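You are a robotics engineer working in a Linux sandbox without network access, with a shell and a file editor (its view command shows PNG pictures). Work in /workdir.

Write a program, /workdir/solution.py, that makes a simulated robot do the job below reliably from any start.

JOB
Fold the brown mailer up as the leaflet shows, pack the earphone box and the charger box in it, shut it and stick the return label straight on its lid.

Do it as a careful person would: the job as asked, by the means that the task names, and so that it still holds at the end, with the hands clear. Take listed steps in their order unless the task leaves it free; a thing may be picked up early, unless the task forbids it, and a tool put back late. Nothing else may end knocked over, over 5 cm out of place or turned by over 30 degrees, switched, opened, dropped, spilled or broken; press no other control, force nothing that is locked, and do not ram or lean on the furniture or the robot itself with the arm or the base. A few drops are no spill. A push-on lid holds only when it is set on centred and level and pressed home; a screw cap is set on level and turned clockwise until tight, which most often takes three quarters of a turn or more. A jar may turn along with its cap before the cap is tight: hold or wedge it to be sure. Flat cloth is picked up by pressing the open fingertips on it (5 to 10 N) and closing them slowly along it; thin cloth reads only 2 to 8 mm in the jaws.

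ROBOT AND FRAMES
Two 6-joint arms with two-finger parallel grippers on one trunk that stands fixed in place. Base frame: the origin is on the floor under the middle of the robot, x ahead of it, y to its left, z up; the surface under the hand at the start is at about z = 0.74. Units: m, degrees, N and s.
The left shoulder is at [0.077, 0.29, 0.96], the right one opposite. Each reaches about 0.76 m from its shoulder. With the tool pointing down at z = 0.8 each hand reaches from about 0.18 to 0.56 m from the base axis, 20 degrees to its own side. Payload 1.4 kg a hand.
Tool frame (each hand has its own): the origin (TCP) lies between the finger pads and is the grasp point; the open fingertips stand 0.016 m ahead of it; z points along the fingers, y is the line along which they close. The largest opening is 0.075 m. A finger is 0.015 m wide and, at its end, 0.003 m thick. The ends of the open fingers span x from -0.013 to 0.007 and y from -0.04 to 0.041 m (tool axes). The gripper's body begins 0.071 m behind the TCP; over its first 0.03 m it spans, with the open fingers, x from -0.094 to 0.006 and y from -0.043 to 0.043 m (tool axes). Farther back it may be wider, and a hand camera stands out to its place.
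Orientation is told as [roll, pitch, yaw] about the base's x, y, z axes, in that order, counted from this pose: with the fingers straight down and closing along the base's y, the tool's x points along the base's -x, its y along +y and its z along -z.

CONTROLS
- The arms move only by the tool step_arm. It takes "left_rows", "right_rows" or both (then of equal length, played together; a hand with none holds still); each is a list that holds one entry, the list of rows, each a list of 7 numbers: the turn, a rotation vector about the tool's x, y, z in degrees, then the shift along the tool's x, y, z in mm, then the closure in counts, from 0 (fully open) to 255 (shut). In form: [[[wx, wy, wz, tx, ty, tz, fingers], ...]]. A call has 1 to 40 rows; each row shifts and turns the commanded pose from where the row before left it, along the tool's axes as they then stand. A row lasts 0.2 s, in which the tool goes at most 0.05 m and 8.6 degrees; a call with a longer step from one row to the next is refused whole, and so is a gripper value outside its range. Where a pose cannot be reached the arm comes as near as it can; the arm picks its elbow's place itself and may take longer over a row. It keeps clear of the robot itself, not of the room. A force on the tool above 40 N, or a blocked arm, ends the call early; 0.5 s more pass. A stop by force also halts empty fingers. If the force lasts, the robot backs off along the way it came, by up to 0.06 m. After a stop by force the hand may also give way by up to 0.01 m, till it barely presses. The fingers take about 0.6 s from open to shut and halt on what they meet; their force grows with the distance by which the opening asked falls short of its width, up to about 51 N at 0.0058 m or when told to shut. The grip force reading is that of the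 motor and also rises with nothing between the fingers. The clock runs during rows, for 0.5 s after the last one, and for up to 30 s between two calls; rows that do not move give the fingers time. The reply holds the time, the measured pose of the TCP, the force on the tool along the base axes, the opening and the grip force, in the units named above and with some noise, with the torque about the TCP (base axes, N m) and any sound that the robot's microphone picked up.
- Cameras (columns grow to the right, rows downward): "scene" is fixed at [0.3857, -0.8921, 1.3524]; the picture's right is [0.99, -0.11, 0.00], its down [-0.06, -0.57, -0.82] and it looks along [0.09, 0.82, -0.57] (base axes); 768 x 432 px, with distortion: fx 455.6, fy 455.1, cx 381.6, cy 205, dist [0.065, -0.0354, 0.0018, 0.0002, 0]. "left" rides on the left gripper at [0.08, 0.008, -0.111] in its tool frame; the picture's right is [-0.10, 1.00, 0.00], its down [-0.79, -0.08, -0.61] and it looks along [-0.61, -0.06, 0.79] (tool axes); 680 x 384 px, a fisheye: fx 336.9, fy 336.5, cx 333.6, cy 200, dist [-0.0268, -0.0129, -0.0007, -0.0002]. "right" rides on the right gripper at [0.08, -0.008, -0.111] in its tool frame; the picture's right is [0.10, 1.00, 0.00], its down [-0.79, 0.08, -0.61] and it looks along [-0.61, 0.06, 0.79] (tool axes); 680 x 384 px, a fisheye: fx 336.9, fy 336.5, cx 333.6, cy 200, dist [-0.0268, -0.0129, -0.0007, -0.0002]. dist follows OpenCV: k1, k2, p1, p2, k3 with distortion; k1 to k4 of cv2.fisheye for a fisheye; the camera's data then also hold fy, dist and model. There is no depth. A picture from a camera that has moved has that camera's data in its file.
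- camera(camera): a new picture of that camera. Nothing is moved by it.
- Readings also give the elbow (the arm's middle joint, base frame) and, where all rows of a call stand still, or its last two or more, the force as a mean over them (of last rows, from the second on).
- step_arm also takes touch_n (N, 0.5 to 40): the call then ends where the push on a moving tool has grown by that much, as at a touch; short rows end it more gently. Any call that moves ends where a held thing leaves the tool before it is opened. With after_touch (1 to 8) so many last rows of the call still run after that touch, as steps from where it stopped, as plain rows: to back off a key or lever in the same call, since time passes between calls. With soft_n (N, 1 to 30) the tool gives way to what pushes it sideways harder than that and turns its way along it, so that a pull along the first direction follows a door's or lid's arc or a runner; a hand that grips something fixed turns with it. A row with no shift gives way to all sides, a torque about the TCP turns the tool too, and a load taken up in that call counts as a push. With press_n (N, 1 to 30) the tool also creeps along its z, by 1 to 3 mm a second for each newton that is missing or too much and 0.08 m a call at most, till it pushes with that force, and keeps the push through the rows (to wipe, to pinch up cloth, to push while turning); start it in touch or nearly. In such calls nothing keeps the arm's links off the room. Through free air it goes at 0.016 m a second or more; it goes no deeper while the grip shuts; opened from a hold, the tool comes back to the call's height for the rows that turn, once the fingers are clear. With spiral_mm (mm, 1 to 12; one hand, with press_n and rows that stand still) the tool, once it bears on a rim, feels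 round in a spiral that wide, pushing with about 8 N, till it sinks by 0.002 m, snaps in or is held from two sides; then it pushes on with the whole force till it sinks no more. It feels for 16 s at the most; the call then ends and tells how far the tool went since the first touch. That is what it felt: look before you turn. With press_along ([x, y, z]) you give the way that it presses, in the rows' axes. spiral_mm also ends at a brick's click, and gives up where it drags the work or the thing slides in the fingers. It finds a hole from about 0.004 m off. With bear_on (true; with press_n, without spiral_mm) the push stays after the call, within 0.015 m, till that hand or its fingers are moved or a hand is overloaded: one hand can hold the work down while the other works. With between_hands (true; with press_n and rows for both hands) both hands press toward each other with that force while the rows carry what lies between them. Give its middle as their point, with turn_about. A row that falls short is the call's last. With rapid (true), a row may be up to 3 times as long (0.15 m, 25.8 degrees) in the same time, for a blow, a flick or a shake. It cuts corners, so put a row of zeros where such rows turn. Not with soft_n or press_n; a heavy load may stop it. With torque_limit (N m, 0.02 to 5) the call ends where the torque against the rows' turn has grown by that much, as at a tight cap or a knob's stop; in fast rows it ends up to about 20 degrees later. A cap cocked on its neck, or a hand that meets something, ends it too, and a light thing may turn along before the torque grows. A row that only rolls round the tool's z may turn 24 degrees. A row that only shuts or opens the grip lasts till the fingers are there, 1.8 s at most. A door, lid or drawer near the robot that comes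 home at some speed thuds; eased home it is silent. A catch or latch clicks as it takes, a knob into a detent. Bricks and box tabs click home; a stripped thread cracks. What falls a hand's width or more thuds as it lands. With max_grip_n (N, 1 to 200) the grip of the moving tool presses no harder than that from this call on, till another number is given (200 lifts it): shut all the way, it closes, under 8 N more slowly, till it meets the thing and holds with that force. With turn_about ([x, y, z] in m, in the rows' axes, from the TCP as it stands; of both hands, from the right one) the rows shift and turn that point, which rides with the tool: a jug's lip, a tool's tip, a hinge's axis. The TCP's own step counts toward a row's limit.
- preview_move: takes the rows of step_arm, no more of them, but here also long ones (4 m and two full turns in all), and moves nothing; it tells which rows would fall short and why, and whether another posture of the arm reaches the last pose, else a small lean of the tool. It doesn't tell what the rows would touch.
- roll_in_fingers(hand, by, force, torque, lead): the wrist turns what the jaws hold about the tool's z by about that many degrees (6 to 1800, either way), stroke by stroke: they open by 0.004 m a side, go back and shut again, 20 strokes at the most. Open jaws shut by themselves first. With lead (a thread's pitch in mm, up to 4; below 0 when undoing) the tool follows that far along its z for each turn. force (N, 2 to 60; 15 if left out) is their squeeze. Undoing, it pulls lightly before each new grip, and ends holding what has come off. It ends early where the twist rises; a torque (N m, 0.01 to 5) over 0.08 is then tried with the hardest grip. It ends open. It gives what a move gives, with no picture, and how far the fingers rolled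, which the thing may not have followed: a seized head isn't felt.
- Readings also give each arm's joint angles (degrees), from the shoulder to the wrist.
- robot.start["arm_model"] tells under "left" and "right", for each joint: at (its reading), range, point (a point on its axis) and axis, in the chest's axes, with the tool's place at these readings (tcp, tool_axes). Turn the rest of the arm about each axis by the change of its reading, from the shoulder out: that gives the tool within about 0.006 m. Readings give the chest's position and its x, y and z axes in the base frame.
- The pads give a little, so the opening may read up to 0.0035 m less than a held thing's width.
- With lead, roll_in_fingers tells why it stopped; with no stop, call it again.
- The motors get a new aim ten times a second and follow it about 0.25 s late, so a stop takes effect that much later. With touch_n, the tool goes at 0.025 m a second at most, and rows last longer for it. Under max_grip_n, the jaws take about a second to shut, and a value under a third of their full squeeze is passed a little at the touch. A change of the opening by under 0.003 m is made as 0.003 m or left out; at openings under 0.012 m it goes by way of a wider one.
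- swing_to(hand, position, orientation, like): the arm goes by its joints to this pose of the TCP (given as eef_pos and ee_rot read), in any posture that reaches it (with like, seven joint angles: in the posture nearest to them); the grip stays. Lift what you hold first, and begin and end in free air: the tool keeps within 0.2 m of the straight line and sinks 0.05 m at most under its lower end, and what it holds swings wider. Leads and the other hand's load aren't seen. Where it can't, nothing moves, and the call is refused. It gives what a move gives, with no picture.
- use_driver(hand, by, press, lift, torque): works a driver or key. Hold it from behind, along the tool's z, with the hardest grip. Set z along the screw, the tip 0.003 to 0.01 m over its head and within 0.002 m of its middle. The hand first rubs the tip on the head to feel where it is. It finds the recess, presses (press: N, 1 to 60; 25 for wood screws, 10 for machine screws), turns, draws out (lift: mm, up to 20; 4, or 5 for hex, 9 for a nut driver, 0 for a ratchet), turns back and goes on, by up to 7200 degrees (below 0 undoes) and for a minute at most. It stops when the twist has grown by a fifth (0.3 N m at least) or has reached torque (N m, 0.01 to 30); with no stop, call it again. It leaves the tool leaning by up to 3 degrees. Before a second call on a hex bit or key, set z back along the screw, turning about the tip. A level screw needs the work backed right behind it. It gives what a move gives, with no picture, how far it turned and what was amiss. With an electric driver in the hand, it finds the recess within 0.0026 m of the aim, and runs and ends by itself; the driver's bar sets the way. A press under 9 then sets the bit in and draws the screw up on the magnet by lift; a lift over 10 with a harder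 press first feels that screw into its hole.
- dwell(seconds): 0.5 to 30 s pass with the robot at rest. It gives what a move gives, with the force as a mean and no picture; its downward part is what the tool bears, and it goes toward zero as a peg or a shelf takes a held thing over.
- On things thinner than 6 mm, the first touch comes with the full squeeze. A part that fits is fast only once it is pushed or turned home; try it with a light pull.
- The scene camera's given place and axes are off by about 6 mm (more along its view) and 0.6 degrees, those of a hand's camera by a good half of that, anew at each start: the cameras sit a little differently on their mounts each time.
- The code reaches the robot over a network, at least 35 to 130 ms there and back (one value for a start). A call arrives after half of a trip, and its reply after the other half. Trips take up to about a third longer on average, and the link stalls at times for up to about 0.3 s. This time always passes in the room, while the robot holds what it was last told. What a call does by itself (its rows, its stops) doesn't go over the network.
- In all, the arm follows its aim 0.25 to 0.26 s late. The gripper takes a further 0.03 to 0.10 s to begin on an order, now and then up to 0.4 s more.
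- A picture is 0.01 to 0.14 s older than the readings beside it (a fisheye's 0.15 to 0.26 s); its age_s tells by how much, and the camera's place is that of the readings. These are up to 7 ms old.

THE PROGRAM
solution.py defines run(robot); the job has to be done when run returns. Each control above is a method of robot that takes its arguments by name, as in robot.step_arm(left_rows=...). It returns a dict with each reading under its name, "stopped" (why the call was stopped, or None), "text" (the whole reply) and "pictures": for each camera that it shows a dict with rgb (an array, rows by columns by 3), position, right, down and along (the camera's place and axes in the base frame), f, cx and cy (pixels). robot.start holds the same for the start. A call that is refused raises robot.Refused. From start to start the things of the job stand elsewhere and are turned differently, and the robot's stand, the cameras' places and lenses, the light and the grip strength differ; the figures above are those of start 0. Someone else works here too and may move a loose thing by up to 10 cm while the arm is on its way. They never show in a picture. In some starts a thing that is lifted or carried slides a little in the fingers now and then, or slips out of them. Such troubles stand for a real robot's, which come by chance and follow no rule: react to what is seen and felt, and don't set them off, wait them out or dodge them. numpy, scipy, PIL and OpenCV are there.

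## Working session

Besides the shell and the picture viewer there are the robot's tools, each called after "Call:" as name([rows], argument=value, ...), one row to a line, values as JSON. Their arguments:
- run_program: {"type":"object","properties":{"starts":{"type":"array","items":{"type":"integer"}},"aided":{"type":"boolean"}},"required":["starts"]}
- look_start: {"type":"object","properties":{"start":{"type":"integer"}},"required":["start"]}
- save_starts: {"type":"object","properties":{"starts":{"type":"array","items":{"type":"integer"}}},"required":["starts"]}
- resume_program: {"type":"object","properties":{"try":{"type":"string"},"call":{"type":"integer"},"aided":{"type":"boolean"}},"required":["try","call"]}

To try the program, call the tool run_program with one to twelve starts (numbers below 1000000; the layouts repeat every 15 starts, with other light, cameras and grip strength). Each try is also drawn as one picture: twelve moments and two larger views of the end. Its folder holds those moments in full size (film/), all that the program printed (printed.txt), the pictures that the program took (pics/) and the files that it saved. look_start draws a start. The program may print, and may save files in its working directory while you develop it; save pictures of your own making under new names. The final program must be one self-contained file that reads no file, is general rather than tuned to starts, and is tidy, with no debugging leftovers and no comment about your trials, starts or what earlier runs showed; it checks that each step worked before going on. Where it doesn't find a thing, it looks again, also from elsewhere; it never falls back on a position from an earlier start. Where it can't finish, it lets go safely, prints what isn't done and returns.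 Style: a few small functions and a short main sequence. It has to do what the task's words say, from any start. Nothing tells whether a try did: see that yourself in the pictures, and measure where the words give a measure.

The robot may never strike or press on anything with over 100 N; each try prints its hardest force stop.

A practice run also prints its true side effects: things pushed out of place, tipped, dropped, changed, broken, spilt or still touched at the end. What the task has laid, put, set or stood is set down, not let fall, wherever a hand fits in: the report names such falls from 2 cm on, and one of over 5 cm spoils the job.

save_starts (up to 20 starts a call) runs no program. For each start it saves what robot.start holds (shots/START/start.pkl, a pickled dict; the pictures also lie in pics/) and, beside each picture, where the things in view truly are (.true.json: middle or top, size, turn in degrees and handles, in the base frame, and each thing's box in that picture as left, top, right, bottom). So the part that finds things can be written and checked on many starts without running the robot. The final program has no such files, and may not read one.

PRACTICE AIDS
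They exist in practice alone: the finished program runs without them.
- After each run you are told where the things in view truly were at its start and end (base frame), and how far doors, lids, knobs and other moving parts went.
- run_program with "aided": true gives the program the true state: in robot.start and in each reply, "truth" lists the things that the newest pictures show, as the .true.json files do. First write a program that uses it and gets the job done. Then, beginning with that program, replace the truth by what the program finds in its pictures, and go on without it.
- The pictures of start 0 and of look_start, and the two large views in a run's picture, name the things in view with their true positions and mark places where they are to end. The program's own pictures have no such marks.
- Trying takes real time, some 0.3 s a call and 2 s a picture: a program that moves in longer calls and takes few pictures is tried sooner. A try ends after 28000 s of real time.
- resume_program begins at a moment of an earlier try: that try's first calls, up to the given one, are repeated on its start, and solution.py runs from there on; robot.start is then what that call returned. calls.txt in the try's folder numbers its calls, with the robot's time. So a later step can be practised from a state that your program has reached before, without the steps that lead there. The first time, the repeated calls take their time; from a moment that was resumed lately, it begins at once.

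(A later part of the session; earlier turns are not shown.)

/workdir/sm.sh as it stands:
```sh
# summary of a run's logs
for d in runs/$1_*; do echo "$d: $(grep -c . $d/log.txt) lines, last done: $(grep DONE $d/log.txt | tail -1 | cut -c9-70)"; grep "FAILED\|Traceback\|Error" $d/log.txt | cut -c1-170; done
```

Call:
run_program(starts=[305,306,308,319], aided=true)

```text
start 305: the program ran to its end; ended at 912 s after 628 calls; force stops 2, the hardest at 40 N; side effects: none; picture: runs/084_start305/film.png
truly, at the start (base frame, m): brown mailer middle [0.533, -0.334, 0.741], turned 27.0 degrees; earphone box middle [0.476, 0.034, 0.749], turned 94.0 degrees; brown mailer inside top [0.532, -0.33, 0.743], turned 27.0 degrees; charger box middle [0.56, 0.105, 0.75], turned -70.0 degrees; return label middle [0.658, 0.105, 0.815], turned -112.0 degrees; brown mailer left lid wing middle [0.357, -0.224, 0.741], turned to 0.0 degrees (shut 90.0, open 0.0); brown mailer left back ear middle [0.391, -0.307, 0.741], turned to 0.0 degrees (shut 90.0, open 0.0); brown mailer lid middle [0.452, -0.175, 0.741], turned to -0.0 degrees (shut 90.0, open 0.0); brown mailer tuck flap middle [0.413, -0.099, 0.741], turned to -0.0 degrees (shut 90.0, open 0.0); brown mailer back wall middle [0.492, -0.253, 0.741], turned to -0.0 degrees (shut 90.0, open 0.0); brown mailer left wall top middle [0.388, -0.408, 0.741], turned to -0.0 degrees (shut 90.0, open 0.0); brown mailer left outer wall middle [0.42, -0.392, 0.741], turned to -0.0 degrees (shut 90.0, open 0.0); brown mailer left inner wall middle [0.355, -0.425, 0.741], turned to -0.0 degrees (shut 90.0, open 0.0); brown mailer right lid wing middle [0.547, -0.126, 0.741], turned to 0.0 degrees (shut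 90.0, open 0.0); brown mailer left front ear middle [0.471, -0.465, 0.741], turned to -0.0 degrees (shut 90.0, open 0.0); brown mailer right back ear middle [0.595, -0.202, 0.741], turned to 0.0 degrees (shut 90.0, open 0.0)
truly, at the end (base frame, m): return label middle [0.435, -0.151, 0.808], turned -103.0 degrees; brown mailer right wall top middle [0.412, -0.218, 0.809], turned to 81.2 degrees (shut 90.0, open 0.0); brown mailer right front ear middle [0.381, -0.21, 0.774], turned to 89.5 degrees (shut 90.0, open 0.0); brown mailer right outer wall middle [0.411, -0.221, 0.775], turned to 89.7 degrees (shut 90.0, open 0.0); brown mailer right inner wall middle [0.413, -0.214, 0.777], turned to 98.2 degrees (shut 90.0, open 0.0); brown mailer right lid wing middle [0.417, -0.205, 0.782], turned to 103.0 degrees (shut 90.0, open 0.0); brown mailer lid middle [0.435, -0.131, 0.806], turned to 91.4 degrees (shut 90.0, open 0.0); brown mailer front wall middle [0.379, -0.117, 0.775], turned to 89.4 degrees (shut 90.0, open 0.0); brown mailer tuck flap middle [0.382, -0.117, 0.774], turned to 88.2 degrees (shut 90.0, open 0.0); brown mailer back wall middle [0.488, -0.145, 0.775], turned to 91.0 degrees (shut 90.0, open 0.0); brown mailer left wall top middle [0.457, -0.043, 0.809], turned to 81.6 degrees (shut 90.0, open 0.0); brown mailer left lid wing middle [0.455, -0.056, 0.782], turned to 99.3 degrees (shut 90.0, open 0.0); brown mailer left inner wall middle [0.456, -0.047, 0.777], turned to 97.7 degrees (shut 90.0, open 0.0); brown mailer left outer wall middle [0.457, -0.04, 0.775], turned to 89.6 degrees (shut 90.0, open 0.0)
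truly, parts that move: brown mailer left lid wing turns from 90 (shut) to 0 (open) degrees: 0 at the start, 0 to 172 on the way, 99.3 at the end; brown mailer left back ear turns from 90 (shut) to 0 (open) degrees: 0 at the start, -19.4 to 146 on the way, 89.5 at the end; brown mailer lid turns from 90 (shut) to 0 (open) degrees: -0 at the start, -4.6 to 91.5 on the way, 91.4 at the end; brown mailer tuck flap turns from 90 (shut) to 0 (open) degrees: -0 at the start, -0 to 133.9 on the way, 88.2 at the end; brown mailer back wall turns from 90 (shut) to 0 (open) degrees: -0 at the start, -0.1 to 146.1 on the way, 91 at the end; brown mailer left wall top turns from 90 (shut) to 0 (open) degrees: -0 at the start, -0.5 to 99.5 on the way, 81.6 at the end; brown mailer left outer wall turns from 90 (shut) to 0 (open) degrees: -0 at the start, -0.4 to 90.4 on the way, 89.6 at the end; brown mailer left inner wall turns from 90 (shut) to 0 (open) degrees: -0 at the start, -0 to 110.8 on the way, 97.7 at the end

start 306: the program ran to its end; ended at 892 s after 639 calls; force stops 0; side effects: none; picture: runs/084_start306/film.png
truly, at the start (base frame, m): brown mailer middle [0.508, -0.089, 0.741], turned 97.0 degrees; earphone box middle [0.27, 0.118, 0.749], turned -70.0 degrees; brown mailer inside top [0.504, -0.089, 0.743], turned 97.0 degrees; charger box middle [0.336, 0.248, 0.75], turned 39.0 degrees; return label middle [0.543, 0.187, 0.815], turned -68.0 degrees; brown mailer lid middle [0.331, -0.11, 0.741], turned to -0.0 degrees (shut 90.0, open 0.0); brown mailer tuck flap middle [0.247, -0.119, 0.741], turned to -0.0 degrees (shut 90.0, open 0.0); brown mailer left lid wing middle [0.343, -0.216, 0.741], turned to 0.0 degrees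 (shut 90.0, open 0.0); brown mailer back wall middle [0.418, -0.099, 0.741], turned to -0.0 degrees (shut 90.0, open 0.0); brown mailer right lid wing middle [0.318, -0.003, 0.741], turned to 0.0 degrees (shut 90.0, open 0.0); brown mailer left back ear middle [0.433, -0.213, 0.741], turned to 0.0 degrees (shut 90.0, open 0.0); brown mailer right back ear middle [0.407, 0.015, 0.741], turned to 0.0 degrees (shut 90.0, open 0.0); brown mailer right inner wall middle [0.485, 0.11, 0.741], turned to 0.0 degrees (shut 90.0, open 0.0); brown mailer left outer wall middle [0.523, -0.215, 0.741], turned to -0.0 degrees (shut 90.0, open 0.0); brown mailer right wall top middle [0.489, 0.074, 0.741], turned to 0.0 degrees (shut 90.0, open 0.0); label feeder middle [0.581, 0.202, 0.777], turned -68.0 degrees
truly, at the end (base frame, m): return label middle [0.364, -0.072, 0.808], turned -95.0 degrees; brown mailer right wall top middle [0.362, -0.139, 0.809], turned to 80.8 degrees (shut 90.0, open 0.0); brown mailer right outer wall middle [0.362, -0.142, 0.775], turned to 89.7 degrees (shut 90.0, open 0.0); brown mailer right inner wall middle [0.363, -0.135, 0.777], turned to 98.5 degrees (shut 90.0, open 0.0); brown mailer right lid wing middle [0.365, -0.125, 0.782], turned to 103.1 degrees (shut 90.0, open 0.0); brown mailer lid middle [0.372, -0.049, 0.806], turned to 91.5 degrees (shut 90.0, open 0.0); brown mailer left wall top middle [0.381, 0.041, 0.809], turned to 80.8 degrees (shut 90.0, open 0.0); green day flag middle [0.582, 0.393, 0.77], turned -90.0 degrees; brown mailer front wall middle [0.315, -0.043, 0.775], turned to 89.4 degrees (shut 90.0, open 0.0); brown mailer tuck flap middle [0.318, -0.044, 0.774], turned to 88.1 degrees (shut 90.0, open 0.0);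 brown mailer back wall middle [0.427, -0.055, 0.775], turned to 90.9 degrees (shut 90.0, open 0.0); brown mailer left outer wall middle [0.382, 0.044, 0.775], turned to 89.7 degrees (shut 90.0, open 0.0); brown mailer left inner wall middle [0.381, 0.037, 0.777], turned to 98.5 degrees (shut 90.0, open 0.0); orange day flag middle [0.582, 0.455, 0.77], turned -90.0 degrees; label feeder middle [0.581, 0.202, 0.777], turned -68.0 degrees; purple day flag middle [0.582, 0.517, 0.77], turned -90.0 degrees
truly, parts that move: brown mailer lid turns from 90 (shut) to 0 (open) degrees: -0 at the start, -4.7 to 91.5 on the way, 91.5 at the end; brown mailer tuck flap turns from 90 (shut) to 0 (open) degrees: -0 at the start, -0 to 130.6 on the way, 88.1 at the end; brown mailer left lid wing turns from 90 (shut) to 0 (open) degrees: 0 at the start, -1.3 to 172 on the way, 99.2 at the end; brown mailer back wall turns from 90 (shut) to 0 (open) degrees: -0 at the start, -0 to 145.9 on the way, 90.9 at the end; brown mailer right lid wing turns from 90 (shut) to 0 (open) degrees: 0 at the start, -0.4 to 172 on the way, 103.1 at the end; brown mailer left back ear turns from 90 (shut) to 0 (open) degrees: 0 at the start, -18.9 to 142.4 on the way, 89.5 at the end; brown mailer right back ear turns from 90 (shut) to 0 (open) degrees: 0 at the start, -18.9 to 139.8 on the way, 89.5 at the end; brown mailer right inner wall turns from 90 (shut) to 0 (open) degrees: 0 at the start, -0.1 to 109.9 on the way, 98.5 at the end

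start 308: the program ran to its end; ended at 752 s after 543 calls; force stops 0; side effects: none; picture: runs/084_start308/film.png
truly, at the start (base frame, m): brown mailer middle [0.346, -0.119, 0.741], turned -91.0 degrees; earphone box middle [0.285, 0.273, 0.749], turned 2.0 degrees; brown mailer inside top [0.35, -0.119, 0.743], turned -91.0 degrees; charger box middle [0.406, 0.283, 0.75], turned -30.0 degrees; return label middle [0.547, 0.166, 0.815], turned -59.0 degrees; brown mailer front wall middle [0.256, -0.118, 0.741], turned to 0.0 degrees (shut 90.0, open 0.0); brown mailer left outer wall middle [0.347, 0.008, 0.741], turned to -0.0 degrees (shut 90.0, open 0.0); brown mailer left front ear middle [0.259, -0.003, 0.741], turned to -0.0 degrees (shut 90.0, open 0.0); brown mailer back wall middle [0.436, -0.12, 0.741], turned to -0.0 degrees (shut 90.0, open 0.0); brown mailer left wall top middle [0.348, 0.045, 0.741], turned to 0.0 degrees (shut 90.0, open 0.0); brown mailer left back ear middle [0.436, -0.005, 0.741], turned to 0.0 degrees (shut 90.0, open 0.0); brown mailer left inner wall middle [0.348, 0.081, 0.741], turned to 0.0 degrees (shut 90.0, open 0.0); brown mailer right front ear middle [0.256, -0.233, 0.741], turned to -0.0 degrees (shut 90.0, open 0.0); brown mailer right outer wall middle [0.345, -0.246, 0.741], turned to -0.0 degrees (shut 90.0, open 0.0); brown mailer right back ear middle [0.434, -0.235, 0.741], turned to 0.0 degrees (shut 90.0, open 0.0); brown mailer right wall top middle [0.345, -0.283, 0.741], turned to 0.0 degrees (shut 90.0, open 0.0)
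truly, at the end (base frame, m): return label middle [0.357, -0.077, 0.808], turned -97.0 degrees; brown mailer right wall top middle [0.353, -0.145, 0.809], turned to 80.8 degrees (shut 90.0, open 0.0); brown mailer right outer wall middle [0.353, -0.148, 0.775], turned to 89.7 degrees (shut 90.0, open 0.0); brown mailer right inner wall middle [0.354, -0.141, 0.777], turned to 98.5 degrees (shut 90.0, open 0.0); brown mailer right lid wing middle [0.356, -0.132, 0.782], turned to 103.1 degrees (shut 90.0, open 0.0); brown mailer lid middle [0.366, -0.056, 0.806], turned to 91.5 degrees (shut 90.0, open 0.0); brown mailer left wall top middle [0.378, 0.033, 0.809], turned to 80.9 degrees (shut 90.0, open 0.0); brown mailer front wall middle [0.309, -0.048, 0.775], turned to 89.4 degrees (shut 90.0, open 0.0); brown mailer tuck flap middle [0.312, -0.048, 0.774], turned to 88.1 degrees (shut 90.0, open 0.0); brown mailer back wall middle [0.421, -0.064, 0.775], turned to 90.9 degrees (shut 90.0, open 0.0); brown mailer left outer wall middle [0.379, 0.037, 0.775], turned to 89.7 degrees (shut 90.0, open 0.0); green day flag middle [0.582, 0.443, 0.77], turned -90.0 degrees; brown mailer left inner wall middle [0.378, 0.03, 0.777], turned to 98.5 degrees (shut 90.0, open 0.0); label feeder middle [0.582, 0.186, 0.777], turned -59.0 degrees; orange day flag middle [0.582, 0.505, 0.77], turned -90.0 degrees; purple day flag middle [0.582, 0.567, 0.77], turned -90.0 degrees
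truly, parts that move: brown mailer front wall turns from 90 (shut) to 0 (open) degrees: 0 at the start, 0 to 162.2 on the way, 89.4 at the end; brown mailer left outer wall turns from 90 (shut) to 0 (open) degrees: -0 at the start, -1.7 to 90.4 on the way, 89.7 at the end; brown mailer left front ear turns from 90 (shut) to 0 (open) degrees: -0 at the start, -72.5 to 164.8 on the way, 89.5 at the end; brown mailer back wall turns from 90 (shut) to 0 (open) degrees: -0 at the start, -0 to 146.4 on the way, 90.9 at the end; brown mailer left wall top turns from 90 (shut) to 0 (open) degrees: 0 at the start, -0.6 to 99.3 on the way, 80.9 at the end; brown mailer left back ear turns from 90 (shut) to 0 (open) degrees: 0 at the start, -20 to 141.1 on the way, 89.5 at the end; brown mailer left inner wall turns from 90 (shut) to 0 (open) degrees: 0 at the start, -0.4 to 109.7 on the way, 98.5 at the end; brown mailer right front ear turns from 90 (shut) to 0 (open) degrees: -0 at the start, -72.5 to 172 on the way, 89.5 at the end

start 319: the program ran to its end; ended at 545 s after 372 calls; force stops 0; side effects: none; picture: runs/084_start319/film.png
truly, at the start (base frame, m): brown mailer middle [0.382, -0.039, 0.741], turned -83.0 degrees; earphone box middle [0.484, 0.298, 0.749], turned 139.0 degrees; brown mailer inside top [0.386, -0.039, 0.743], turned -83.0 degrees; charger box middle [0.584, 0.174, 0.75], turned -110.0 degrees; return label middle [0.66, 0.264, 0.815], turned -93.0 degrees; brown mailer front wall middle [0.293, -0.05, 0.741], turned to -0.0 degrees (shut 90.0, open 0.0); brown mailer right front ear middle [0.307, -0.164, 0.741], turned to -0.0 degrees (shut 90.0, open 0.0); brown mailer left inner wall middle [0.359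, 0.159, 0.741], turned to 0.0 degrees (shut 90.0, open 0.0); brown mailer left front ear middle [0.28, 0.065, 0.741], turned to -0.0 degrees (shut 90.0, open 0.0); brown mailer left wall top middle [0.363, 0.123, 0.741], turned to 0.0 degrees (shut 90.0, open 0.0); brown mailer right outer wall middle [0.396, -0.166, 0.741], turned to -0.0 degrees (shut 90.0, open 0.0); brown mailer left outer wall middle [0.367, 0.087, 0.741], turned to -0.0 degrees (shut 90.0, open 0.0); brown mailer right wall top middle [0.4, -0.202, 0.741], turned to 0.0 degrees (shut 90.0, open 0.0); brown mailer back wall middle [0.471, -0.029, 0.741], turned to -0.0 degrees (shut 90.0, open 0.0); brown mailer right inner wall middle [0.405, -0.238, 0.741], turned to 0.0 degrees (shut 90.0, open 0.0); brown mailer right back ear middle [0.483, -0.144, 0.741], turned to 0.0 degrees (shut 90.0, open 0.0)
truly, at the end (base frame, m): brown mailer middle [0.419, -0.152, 0.741], turned -99.0 degrees; earphone box middle [0.484, 0.298, 0.749], turned 139.0 degrees; brown mailer inside top [0.423, -0.152, 0.743], turned -99.0 degrees; charger box middle [0.584, 0.174, 0.75], turned -110.0 degrees; return label middle [0.66, 0.264, 0.815], turned -93.0 degrees; brown mailer right lid wing middle [0.46, -0.266, 0.863], turned to -0.5 degrees (shut 90.0, open 0.0); brown mailer right wall top middle [0.405, -0.241, 0.809], turned to 82.0 degrees (shut 90.0, open 0.0); brown mailer right outer wall middle [0.405, -0.244, 0.775], turned to 89.6 degrees (shut 90.0, open 0.0); brown mailer right inner wall middle [0.406, -0.237, 0.776], turned to 97.3 degrees (shut 90.0, open 0.0); brown mailer tuck flap middle [0.477, -0.161, 0.948], turned to 0.1 degrees (shut 90.0, open 0.0); brown mailer lid middle [0.476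, -0.161, 0.863], turned to 0.1 degrees (shut 90.0, open 0.0); brown mailer front wall middle [0.363, -0.143, 0.775], turned to 89.4 degrees (shut 90.0, open 0.0); brown mailer back wall middle [0.475, -0.16, 0.775], turned to 89.3 degrees (shut 90.0, open 0.0); brown mailer left wall top middle [0.433, -0.063, 0.809], turned to 82.1 degrees (shut 90.0, open 0.0); green day flag middle [0.682, 0.443, 0.77], turned -90.0 degrees; brown mailer left lid wing middle [0.493, -0.055, 0.863], turned to -0.9 degrees (shut 90.0, open 0.0)
truly, parts that move: brown mailer front wall turns from 90 (shut) to 0 (open) degrees: -0 at the start, -0 to 160.6 on the way, 89.4 at the end; brown mailer right front ear turns from 90 (shut) to 0 (open) degrees: -0 at the start, -65.5 to 170.6 on the way, 89.5 at the end; brown mailer left inner wall turns from 90 (shut) to 0 (open) degrees: 0 at the start, 0 to 99.8 on the way, 97.2 at the end; brown mailer left front ear turns from 90 (shut) to 0 (open) degrees: -0 at the start, -65.5 to 169.4 on the way, 89.5 at the end; brown mailer left wall top turns from 90 (shut) to 0 (open) degrees: 0 at the start, -0.5 to 99.1 on the way, 82.1 at the end; brown mailer right outer wall turns from 90 (shut) to 0 (open) degrees: -0 at the start, -0.1 to 90.4 on the way, 89.6 at the end; brown mailer left outer wall turns from 90 (shut) to 0 (open) degrees: -0 at the start, -0.4 to 90.4 on the way, 89.6 at the end; brown mailer right wall top turns from 90 (shut) to 0 (open) degrees: 0 at the start, 0 to 99.6 on the way, 82 at the end
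gave up: fold the right side the right tabs have not clicked home
```

```bash
cd /workdir && sh sm.sh 084 | tail -150
```

```text
runs/084_start305: 278 lines, last done: 
!! FAILED 249 a move was stopped ['fold_ears:193', 'go:151', 'move:40', 'move:138']
!! FAILED 288 a move was stopped ['fold_left_side:329', 'shift_for:715', 'slide:196', 'move:40', 'move:138']
runs/084_start306: 278 lines, last done: 
!! FAILED 409 a place is out of reach ['pack:396', 'take_box:309', 'go:151', 'move:40', 'move:145', 'require:85']
runs/084_start308: 230 lines, last done: 
runs/084_start319: 158 lines, last done: fold the left side (cpu 9) resume at 252 t 406.2
!! FAILED 288 the right tabs have not clicked home ['fold_right_side:346', 'latch_side:304', 'require:85']
!! FAILED 303 the mailer is not to be seen ['fold_right_side:344', 'grip_side:311', 'sight:246']
!! FAILED 361 the right tabs have not clicked home ['fold_right_side:346', 'latch_side:304', 'require:85']
```

```bash
cd /workdir && wc -l *.py && cat core.py
```

```text
    15 build.py
    55 clear.py
   311 core.py
   100 dev.py
    79 e1.py
     8 ed.py
  1978 final.py
    14 ikt.py
   261 job.py
    55 main.py
    69 mock.py
    69 mock2.py
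   141 model.py
    17 mont.py
    12 ms.py
   739 ops.py
   383 plan.py
    35 search.py
   148 see.py
     5 solution.py
    18 st.py
    17 t1.py
    15 t10.py
    13 t11.py
    11 t12.py
    12 t13.py
     5 t2.py
    21 t3.py
    23 t4.py
    13 t5.py
    12 t6.py
    13 t7.py
    13 t8.py
    27 t9.py
    23 top.py
    20 tt.py
  4750 total
import cv2
import numpy as np
from scipy.optimize import least_squares
from scipy.spatial import cKDTree
from scipy.spatial.transform import Rotation

TABLE = 0.74
CARD = 0.003
MM = 0.001
DOWN = np.diag([-1.0, 1.0, -1.0])
FRICTION = np.radians([.25, .68, .55, .35, .42, .36])
STIFFNESS = np.array([80, 80, 80, 10, 10, 10.])
EFFORT = np.array([4, 5, 4, 2, 2, 1.2]) / STIFFNESS
SAG = np.radians([0, .05, .22, .45, .1, .1])
STRAIGHT = np.radians(28)
NATURAL = np.array([[0, -1, 0], [-1, 0, 0], [0, 0, -1.]])
GIVE = .096
OPEN, SHUT = 0, 255


class Failed(Exception):
    pass


class Stopped(Failed):
    pass


class Lost(Failed):
    pass


# ---------------------------------------------------------------- geometry

def turn(vector):
    return cv2.Rodrigues(np.asarray(vector, float))[0]


def turn_of(R):
    return Rotation.from_matrix(R[:3, :3]).as_rotvec()


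def rx(deg):
    return turn([np.radians(deg), 0, 0])


def ry(deg):
    return turn([0, np.radians(deg), 0])


def rz(deg):
    return turn([0, 0, np.radians(deg)])


def pose(R=np.eye(3), p=(0, 0, 0)):
    M = np.eye(4)
    M[:3, :3], M[:3, 3] = R, p
    return M


def hinged(R, point):
    """A turn about a point that is given in mm."""
    return pose(R, (np.eye(3) - R) @ point * MM)


def inv(M):
    return pose(M[:3, :3].T, -M[:3, :3].T @ M[:3, 3])


def apply(M, points):
    return np.asarray(points, float) @ M[:3, :3].T + M[:3, 3]


def nudge(M, six):
    return M @ pose(turn(six[3:]), six[:3])


def blend(A, B, t):
    return pose(turn(turn_of(B @ inv(A)) * t) @ A[:3, :3], A[:3, 3] + (B[:3, 3] - A[:3, 3]) * t)


def unit(v):
    v = np.asarray(v, float)
    return v / np.linalg.norm(v, axis=-1, keepdims=True)


def frame(columns):
    U, _, V = np.linalg.svd(np.array(columns, float).T)
    return U @ V


def heading(M):
    return np.degrees(np.arctan2(M[1, 0], M[0, 0]))


def wrap(deg, period=360):
    return (deg + period / 2) % period - period / 2


# ---------------------------------------------------------------- arms

def hand_points(opening=60):
    """Points on the gripper, its camera and the wrist, in the tool's frame."""
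    finger = [(6, 3, 16), (-6, 3, 16), (6, 7, -2), (-23, 6, -2), (6, 13, -22), (-45, 14, -25), (6, 24, -50), (-72, 10, -40), (-100, 6, -50)]
    rest = [(x, y, -80) for x in (6, -47, -100) for y in (9, 27, 45)] + [(25, 8, -103), (45, 8, -103), (65, 8, -103), (85, 20, -98), (85, 20, -124)]
    rest += [(-44, 30, -150), (-70, 12, -150), (-14, 15, -210), (-74, 15, -210)]
    return MM * np.array([(x, side * y, z) for x, y, z in [(x, y + opening / 2, z) for x, y, z in finger] + rest for side in (-1, 1)])


class Arm:
    """Kinematics of one arm, with the calibration from read to true joint angles."""

    def __init__(self, start, side):
        model, real = start['arm_model'][side], [0, 1, 3, 4, 5, 6]
        chest = np.array(start['chest position'])
        self.side = side
        self.sign = 1 if side == 'left' else -1
        self.q0 = np.radians(model['at'])[real]
        self.range = np.radians(model['range'])[real]
        self.points = np.array(model['point'])[real] + chest
        self.axes = unit(np.array(model['axis'])[real])
        self.tool = pose(frame(model['tool_axes']), model['tcp'] + chest)
        self.offset = np.zeros(6)
        self.grip, self.give, self.unsure = OPEN, GIVE, False
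        self.q = self.q0
        self.read(start)
        self.mount = self.given_mount = inv(self.reading) @ camera_pose(start['pictures'][side])
        self.take_up()

    def chain(self, q):
        M, axes, points = np.eye(4), [], []
        for axis, point, angle in zip(self.axes, self.points, q - self.q0):
            axes.append(M[:3, :3] @ axis)
            points.append(apply(M, point))
            R = turn(axis * angle)
            M = M @ pose(R, point - R @ point)
        return M @ self.tool, np.array(axes), np.array(points)

    def fk(self, q):
        return self.chain(q)[0]

    def ik(self, M, q, bias=0.0, margin=.025):
        """Joint angles near q for the tool pose M, and the error that is left (m); the place counts before the turn."""
        weight = np.array([1, 1, 1, .05, .05, .05])
        low, high = self.range[:, 0] + bias + margin, self.range[:, 1] + bias - margin
        low[2] += STRAIGHT * (margin > 0)
        q = np.clip(q, low, high)
        for _ in range(40):
            F, axes, points = self.chain(q)
            error = np.r_[M[:3, 3] - F[:3, 3], turn_of(M @ inv(F))] * weight
            J = np.vstack([np.cross(axes, F[:3, 3] - points).T, axes.T]) * weight[:, None]
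            for _ in range(2):
                step = np.linalg.solve(J.T @ J + (1e-6 + error @ error) * np.eye(6), J.T @ error)
                J[:, (q <= low) & (step < 0) | (q >= high) & (step > 0)] = 0
            if np.abs(step).max() < 5e-5:
                break
            q = np.clip(q + step * min(1, .5 / np.abs(step).max()), low, high)
        return q, np.linalg.norm(error)

    def bias(self, q):
        """True less read joint angles: the offsets, and the sag under the arm's own weight."""
        F, axes, p = self.chain(q)
        loads = [((p[1] + p[2]) / 2, 14, 2), ((p[2] + p[3]) / 2, 10, 3), (p[4], 4.5, 4), ((2 * p[5] + F[:3, 3]) / 3, 9, 6)]
        torque = sum((np.cross(at - p, [0, 0, -weight]) * axes).sum(1) * (np.arange(6) < n) for at, weight, n in loads)
        return self.offset + SAG * torque

    def read(self, reply):
        R = Rotation.from_euler('xyz', reply[self.side + '_ee_rot'], degrees=True).as_matrix() @ DOWN
        self.reading = pose(R, reply[self.side + '_eef_pos'])
        self.q = self.ik(self.reading, np.radians(reply[self.side + '_joint angles'])[[0, 1, 3, 4, 5, 6]], margin=-.1)[0]
        self.opening = reply[self.side + '_opening']
        self.force = np.array(reply[self.side + '_contact_force'])
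        self.torque = np.array(reply[self.side + '_ft_torque'])

    def take_up(self):
        """Goes on from where the arm stands, after its commanded pose was set to that."""
        self.aim, self.wanted = self.reading, self.q
        self.lead, self.push, self.extra = np.zeros((3, 6))

    def deflection(self, q, wrench, point):
        """How far the joints give under a force and torque at this point of the tool."""
        F, axes, points = self.chain(q)
        return (np.cross(axes, apply(F, point) - points) @ wrench[:3] + axes @ wrench[3:]) / STIFFNESS

    def bent(self, M, push):
        """The pose that has to be commanded for the tool to push like this at the pose M."""
        q = self.ik(M, self.q0)[0]
        return self.fk(q + self.deflection(q, push, (0, 0, .016)))

    def guess_aim(self):
        """Reckons the commanded pose from the motors' load, after a row fell short."""
        self.aim = self.fk(self.q - self.deflection(self.q, np.r_[self.force, self.torque], (0, 0, 0)))

    @property
    def now(self):
        return self.fk(self.q + self.bias(self.q))

    @property
    def goal(self):
        return self.fk(self.wanted + self.bias(self.wanted))

    def room(self, M):
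        """How far (about, in mm) each of these tool poses keeps from the joints' limits, full stretch and the trunk."""
        x, z = M[..., :3, 0], M[..., :3, 2]
        wrist = M[..., :3, 3] - .1663 * z - .044 * x - (*self.points[0, :2], self.points[1, 2])
        way = np.arctan2(wrist[..., 1], wrist[..., 0])
        (x0, x1), (z0, z1) = [(v[..., 0] * np.cos(way) + v[..., 1] * np.sin(way), v[..., 1] * np.cos(way) - v[..., 0] * np.sin(way)) for v in (x, z)]
        tilt = np.arctan2(z0, z[..., 2])
        out, up = np.hypot(wrist[..., 0], wrist[..., 1]) - .02 - .074 * np.sin(tilt), wrist[..., 2] - .074 * np.cos(tilt)
        bend = np.arccos(np.clip((out ** 2 + up ** 2 - .1333) / .1332, -1, 1))
        q2, q3, q5 = np.arctan2(out, up) - np.arctan2(np.sin(bend), 1.047 + np.cos(bend)), bend + .24, np.arccos(-self.sign * z1)
        q = np.stack([-self.sign * way, q2, q3, wrap(tilt - q2 - q3, 2 * np.pi), q5,
                      np.arctan2(-self.sign * x1, (x0 * np.cos(tilt) - x[..., 2] * np.sin(tilt)) * np.sin(q5))], -1) - self.offset
        joints = np.degrees(np.minimum(q - self.range[:, 0], self.range[:, 1] - q)).min(-1)
        ahead, height = (M[..., i, :3] @ hand_points().T + M[..., i, 3:] for i in (0, 2))
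        near = np.array([0, .1, 2.3, .7, 1.57, 0])
        ahead = ahead - max(0, (self.fk(near + self.bias(near)) - self.fk(near))[0, 3])
        trunk = np.maximum(ahead - .178, np.minimum(ahead - .14, height - .87)).min(-1)
        self.parts = q, 2 * (joints - 2), (.511 - np.hypot(out, up)) / MM, trunk / MM  #dev
        return np.minimum(2 * (joints - 2), np.minimum(.511 - np.hypot(out, up), trunk) / MM)

    def advance(self, M, push):
        """The step of the command that takes the tool to the true pose M, pushing with that force.

        Each joint is led by its friction, and the command lies no farther than the arm's give (m) beyond the pose."""
        bias = self.bias(self.wanted)
        q, self.shortfall = self.ik(M, self.wanted + bias, bias)
        q = q - bias
        self.lead = np.clip(self.lead + 4 * (q - self.wanted), -FRICTION, FRICTION)
        load = self.deflection(q, push, (0, 0, .016))
        load *= self.give / max(self.give, np.linalg.norm((self.fk(q + load) - self.fk(q))[:3, 3]))
        aim = self.fk(np.clip(q + self.lead + load + self.extra, self.range[:, 0] + .01, self.range[:, 1] - .01))
        step = inv(self.aim) @ aim
        self.aim, self.wanted, self.push = aim, q, push
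        return step

    def rows(self, step, parts):
        poses = [blend(np.eye(4), step, i / parts) for i in range(parts + 1)]
        steps = [inv(A) @ B for A, B in zip(poses, poses[1:])]
        return [[*np.degrees(turn_of(S)).tolist(), *(S[:3, 3] / MM).tolist(), self.grip] for S in steps]


# ---------------------------------------------------------------- cameras

def camera_pose(picture):
    return pose(frame([picture['right'], picture['down'], picture['along']]), picture['position'])


def project(picture, camera, points):
    x, y, z = apply(inv(camera), np.atleast_2d(points)).T
    k = picture['dist']
    if picture['model'] == 'fisheye':
        r = np.hypot(x, y) + 1e-12
        angle = np.arctan2(r, z)
        a2 = np.minimum(angle, 1.4) ** 2
        scale = angle * (1 + a2 * (k[0] + a2 * (k[1] + a2 * (k[2] + a2 * k[3])))) / r
        x, y = x * scale, y * scale
    else:
        x, y = x / np.maximum(z, 1e-3), y / np.maximum(z, 1e-3)
        r2 = np.minimum(x * x + y * y, 1.5)
        scale = 1 + r2 * (k[0] + r2 * (k[1] + r2 * k[4]))
        x, y = (x * scale + 2 * k[2] * x * y + k[3] * (r2 + 2 * x * x),
                y * scale + 2 * k[3] * x * y + k[2] * (r2 + 2 * y * y))
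    return np.c_[picture['f'] * x + picture['cx'], picture['fy'] * y + picture['cy']]


def rays(picture, camera, pixels):
    K = np.array([[picture['f'], 0, picture['cx']], [0, picture['fy'], picture['cy']], [0, 0, 1]])
    undo = cv2.fisheye.undistortPoints if picture['model'] == 'fisheye' else cv2.undistortPoints
    xy = undo(np.asarray(pixels, float).reshape(-1, 1, 2), K, np.array(picture['dist'], float)).reshape(-1, 2)
    return unit(np.c_[xy, np.ones(len(xy))] @ camera[:3, :3].T)


def on_level(picture, camera, pixels, z):
    v = rays(picture, camera, pixels)
    return camera[:3, 3] + v * ((z - camera[2, 3]) / v[:, 2:])


def sample(image, pixels):
    pixels = pixels.astype(np.float32)
    return cv2.remap(image, pixels[..., 0], pixels[..., 1], cv2.INTER_LINEAR, borderValue=(np.nan,) * 3)


def mount_shift(pictures, arm):
    """How far the hand camera sits from its given place, from where the open fingertips show against a light ground."""
    picture, zoom, tips = pictures[0], 6, []
    greys = np.sort([p['raw'].mean(2, dtype=np.float32) for p in pictures], 0)
    grey = cv2.GaussianBlur(greys[-3:].mean(0), (0, 0), .5)
    for side in (-1, 1):
        u, v = project(picture, arm.given_mount, [.0065, side * .0385, .015])[0].astype(int) - (35, 30)
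        patch = cv2.resize(grey[v:v + 70, u:u + 70], None, fx=zoom, fy=zoom, interpolation=cv2.INTER_CUBIC)
        dark = patch < (np.percentile(patch, 3) + np.median(patch)) / 2
        _, labels, stats, _ = cv2.connectedComponentsWithStats(dark.astype(np.uint8))
        rows, columns = np.nonzero(labels == 1 + stats[1:, 4].argmax())
        top = np.array([columns[rows < rows.min() + 3 * zoom].mean(), rows.min()])
        tips.append((top + .5) / zoom - .5 + (u, v))
    a, b = rays(picture, arm.given_mount, tips)
    depth = np.linalg.lstsq(np.c_[-a, b], [0, .0782, 0], rcond=None)[0]
    return (.0065, 0, .015) - arm.given_mount[:3, 3] - (a * depth[0] + b * depth[1]) / 2


def hidden(picture, arm):
    """The pixels of a hand camera that show its own gripper or lie outside its lens."""
    mask = np.ones(picture['rgb'].shape[:2], np.uint8)
    cv2.circle(mask, (int(picture['cx']), int(picture['cy'])), 355, 0, -1)
    half, outline = arm.opening / 2 / MM, [(6.5, 0, 16), (6.5, 3, 16), (6.5, 27, -50), (-50, 16, -31), (-6, 0, 16), (-100, 0, -50), (6.5, 0, -67)]
    parts = [[(x, side * (half + y), z) for x, y, z in outline] for side in (-1, 1)]
    parts.append([(x, y, z) for x in (-94, 6) for y in (-48, 48) for z in (-60, -80)])
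    for part in parts:
        cv2.fillPoly(mask, [cv2.convexHull(project(picture, arm.mount, np.array(part) * MM).astype(np.int32))], 1)
    return cv2.dilate(mask, np.ones((7, 7))) > 0
```

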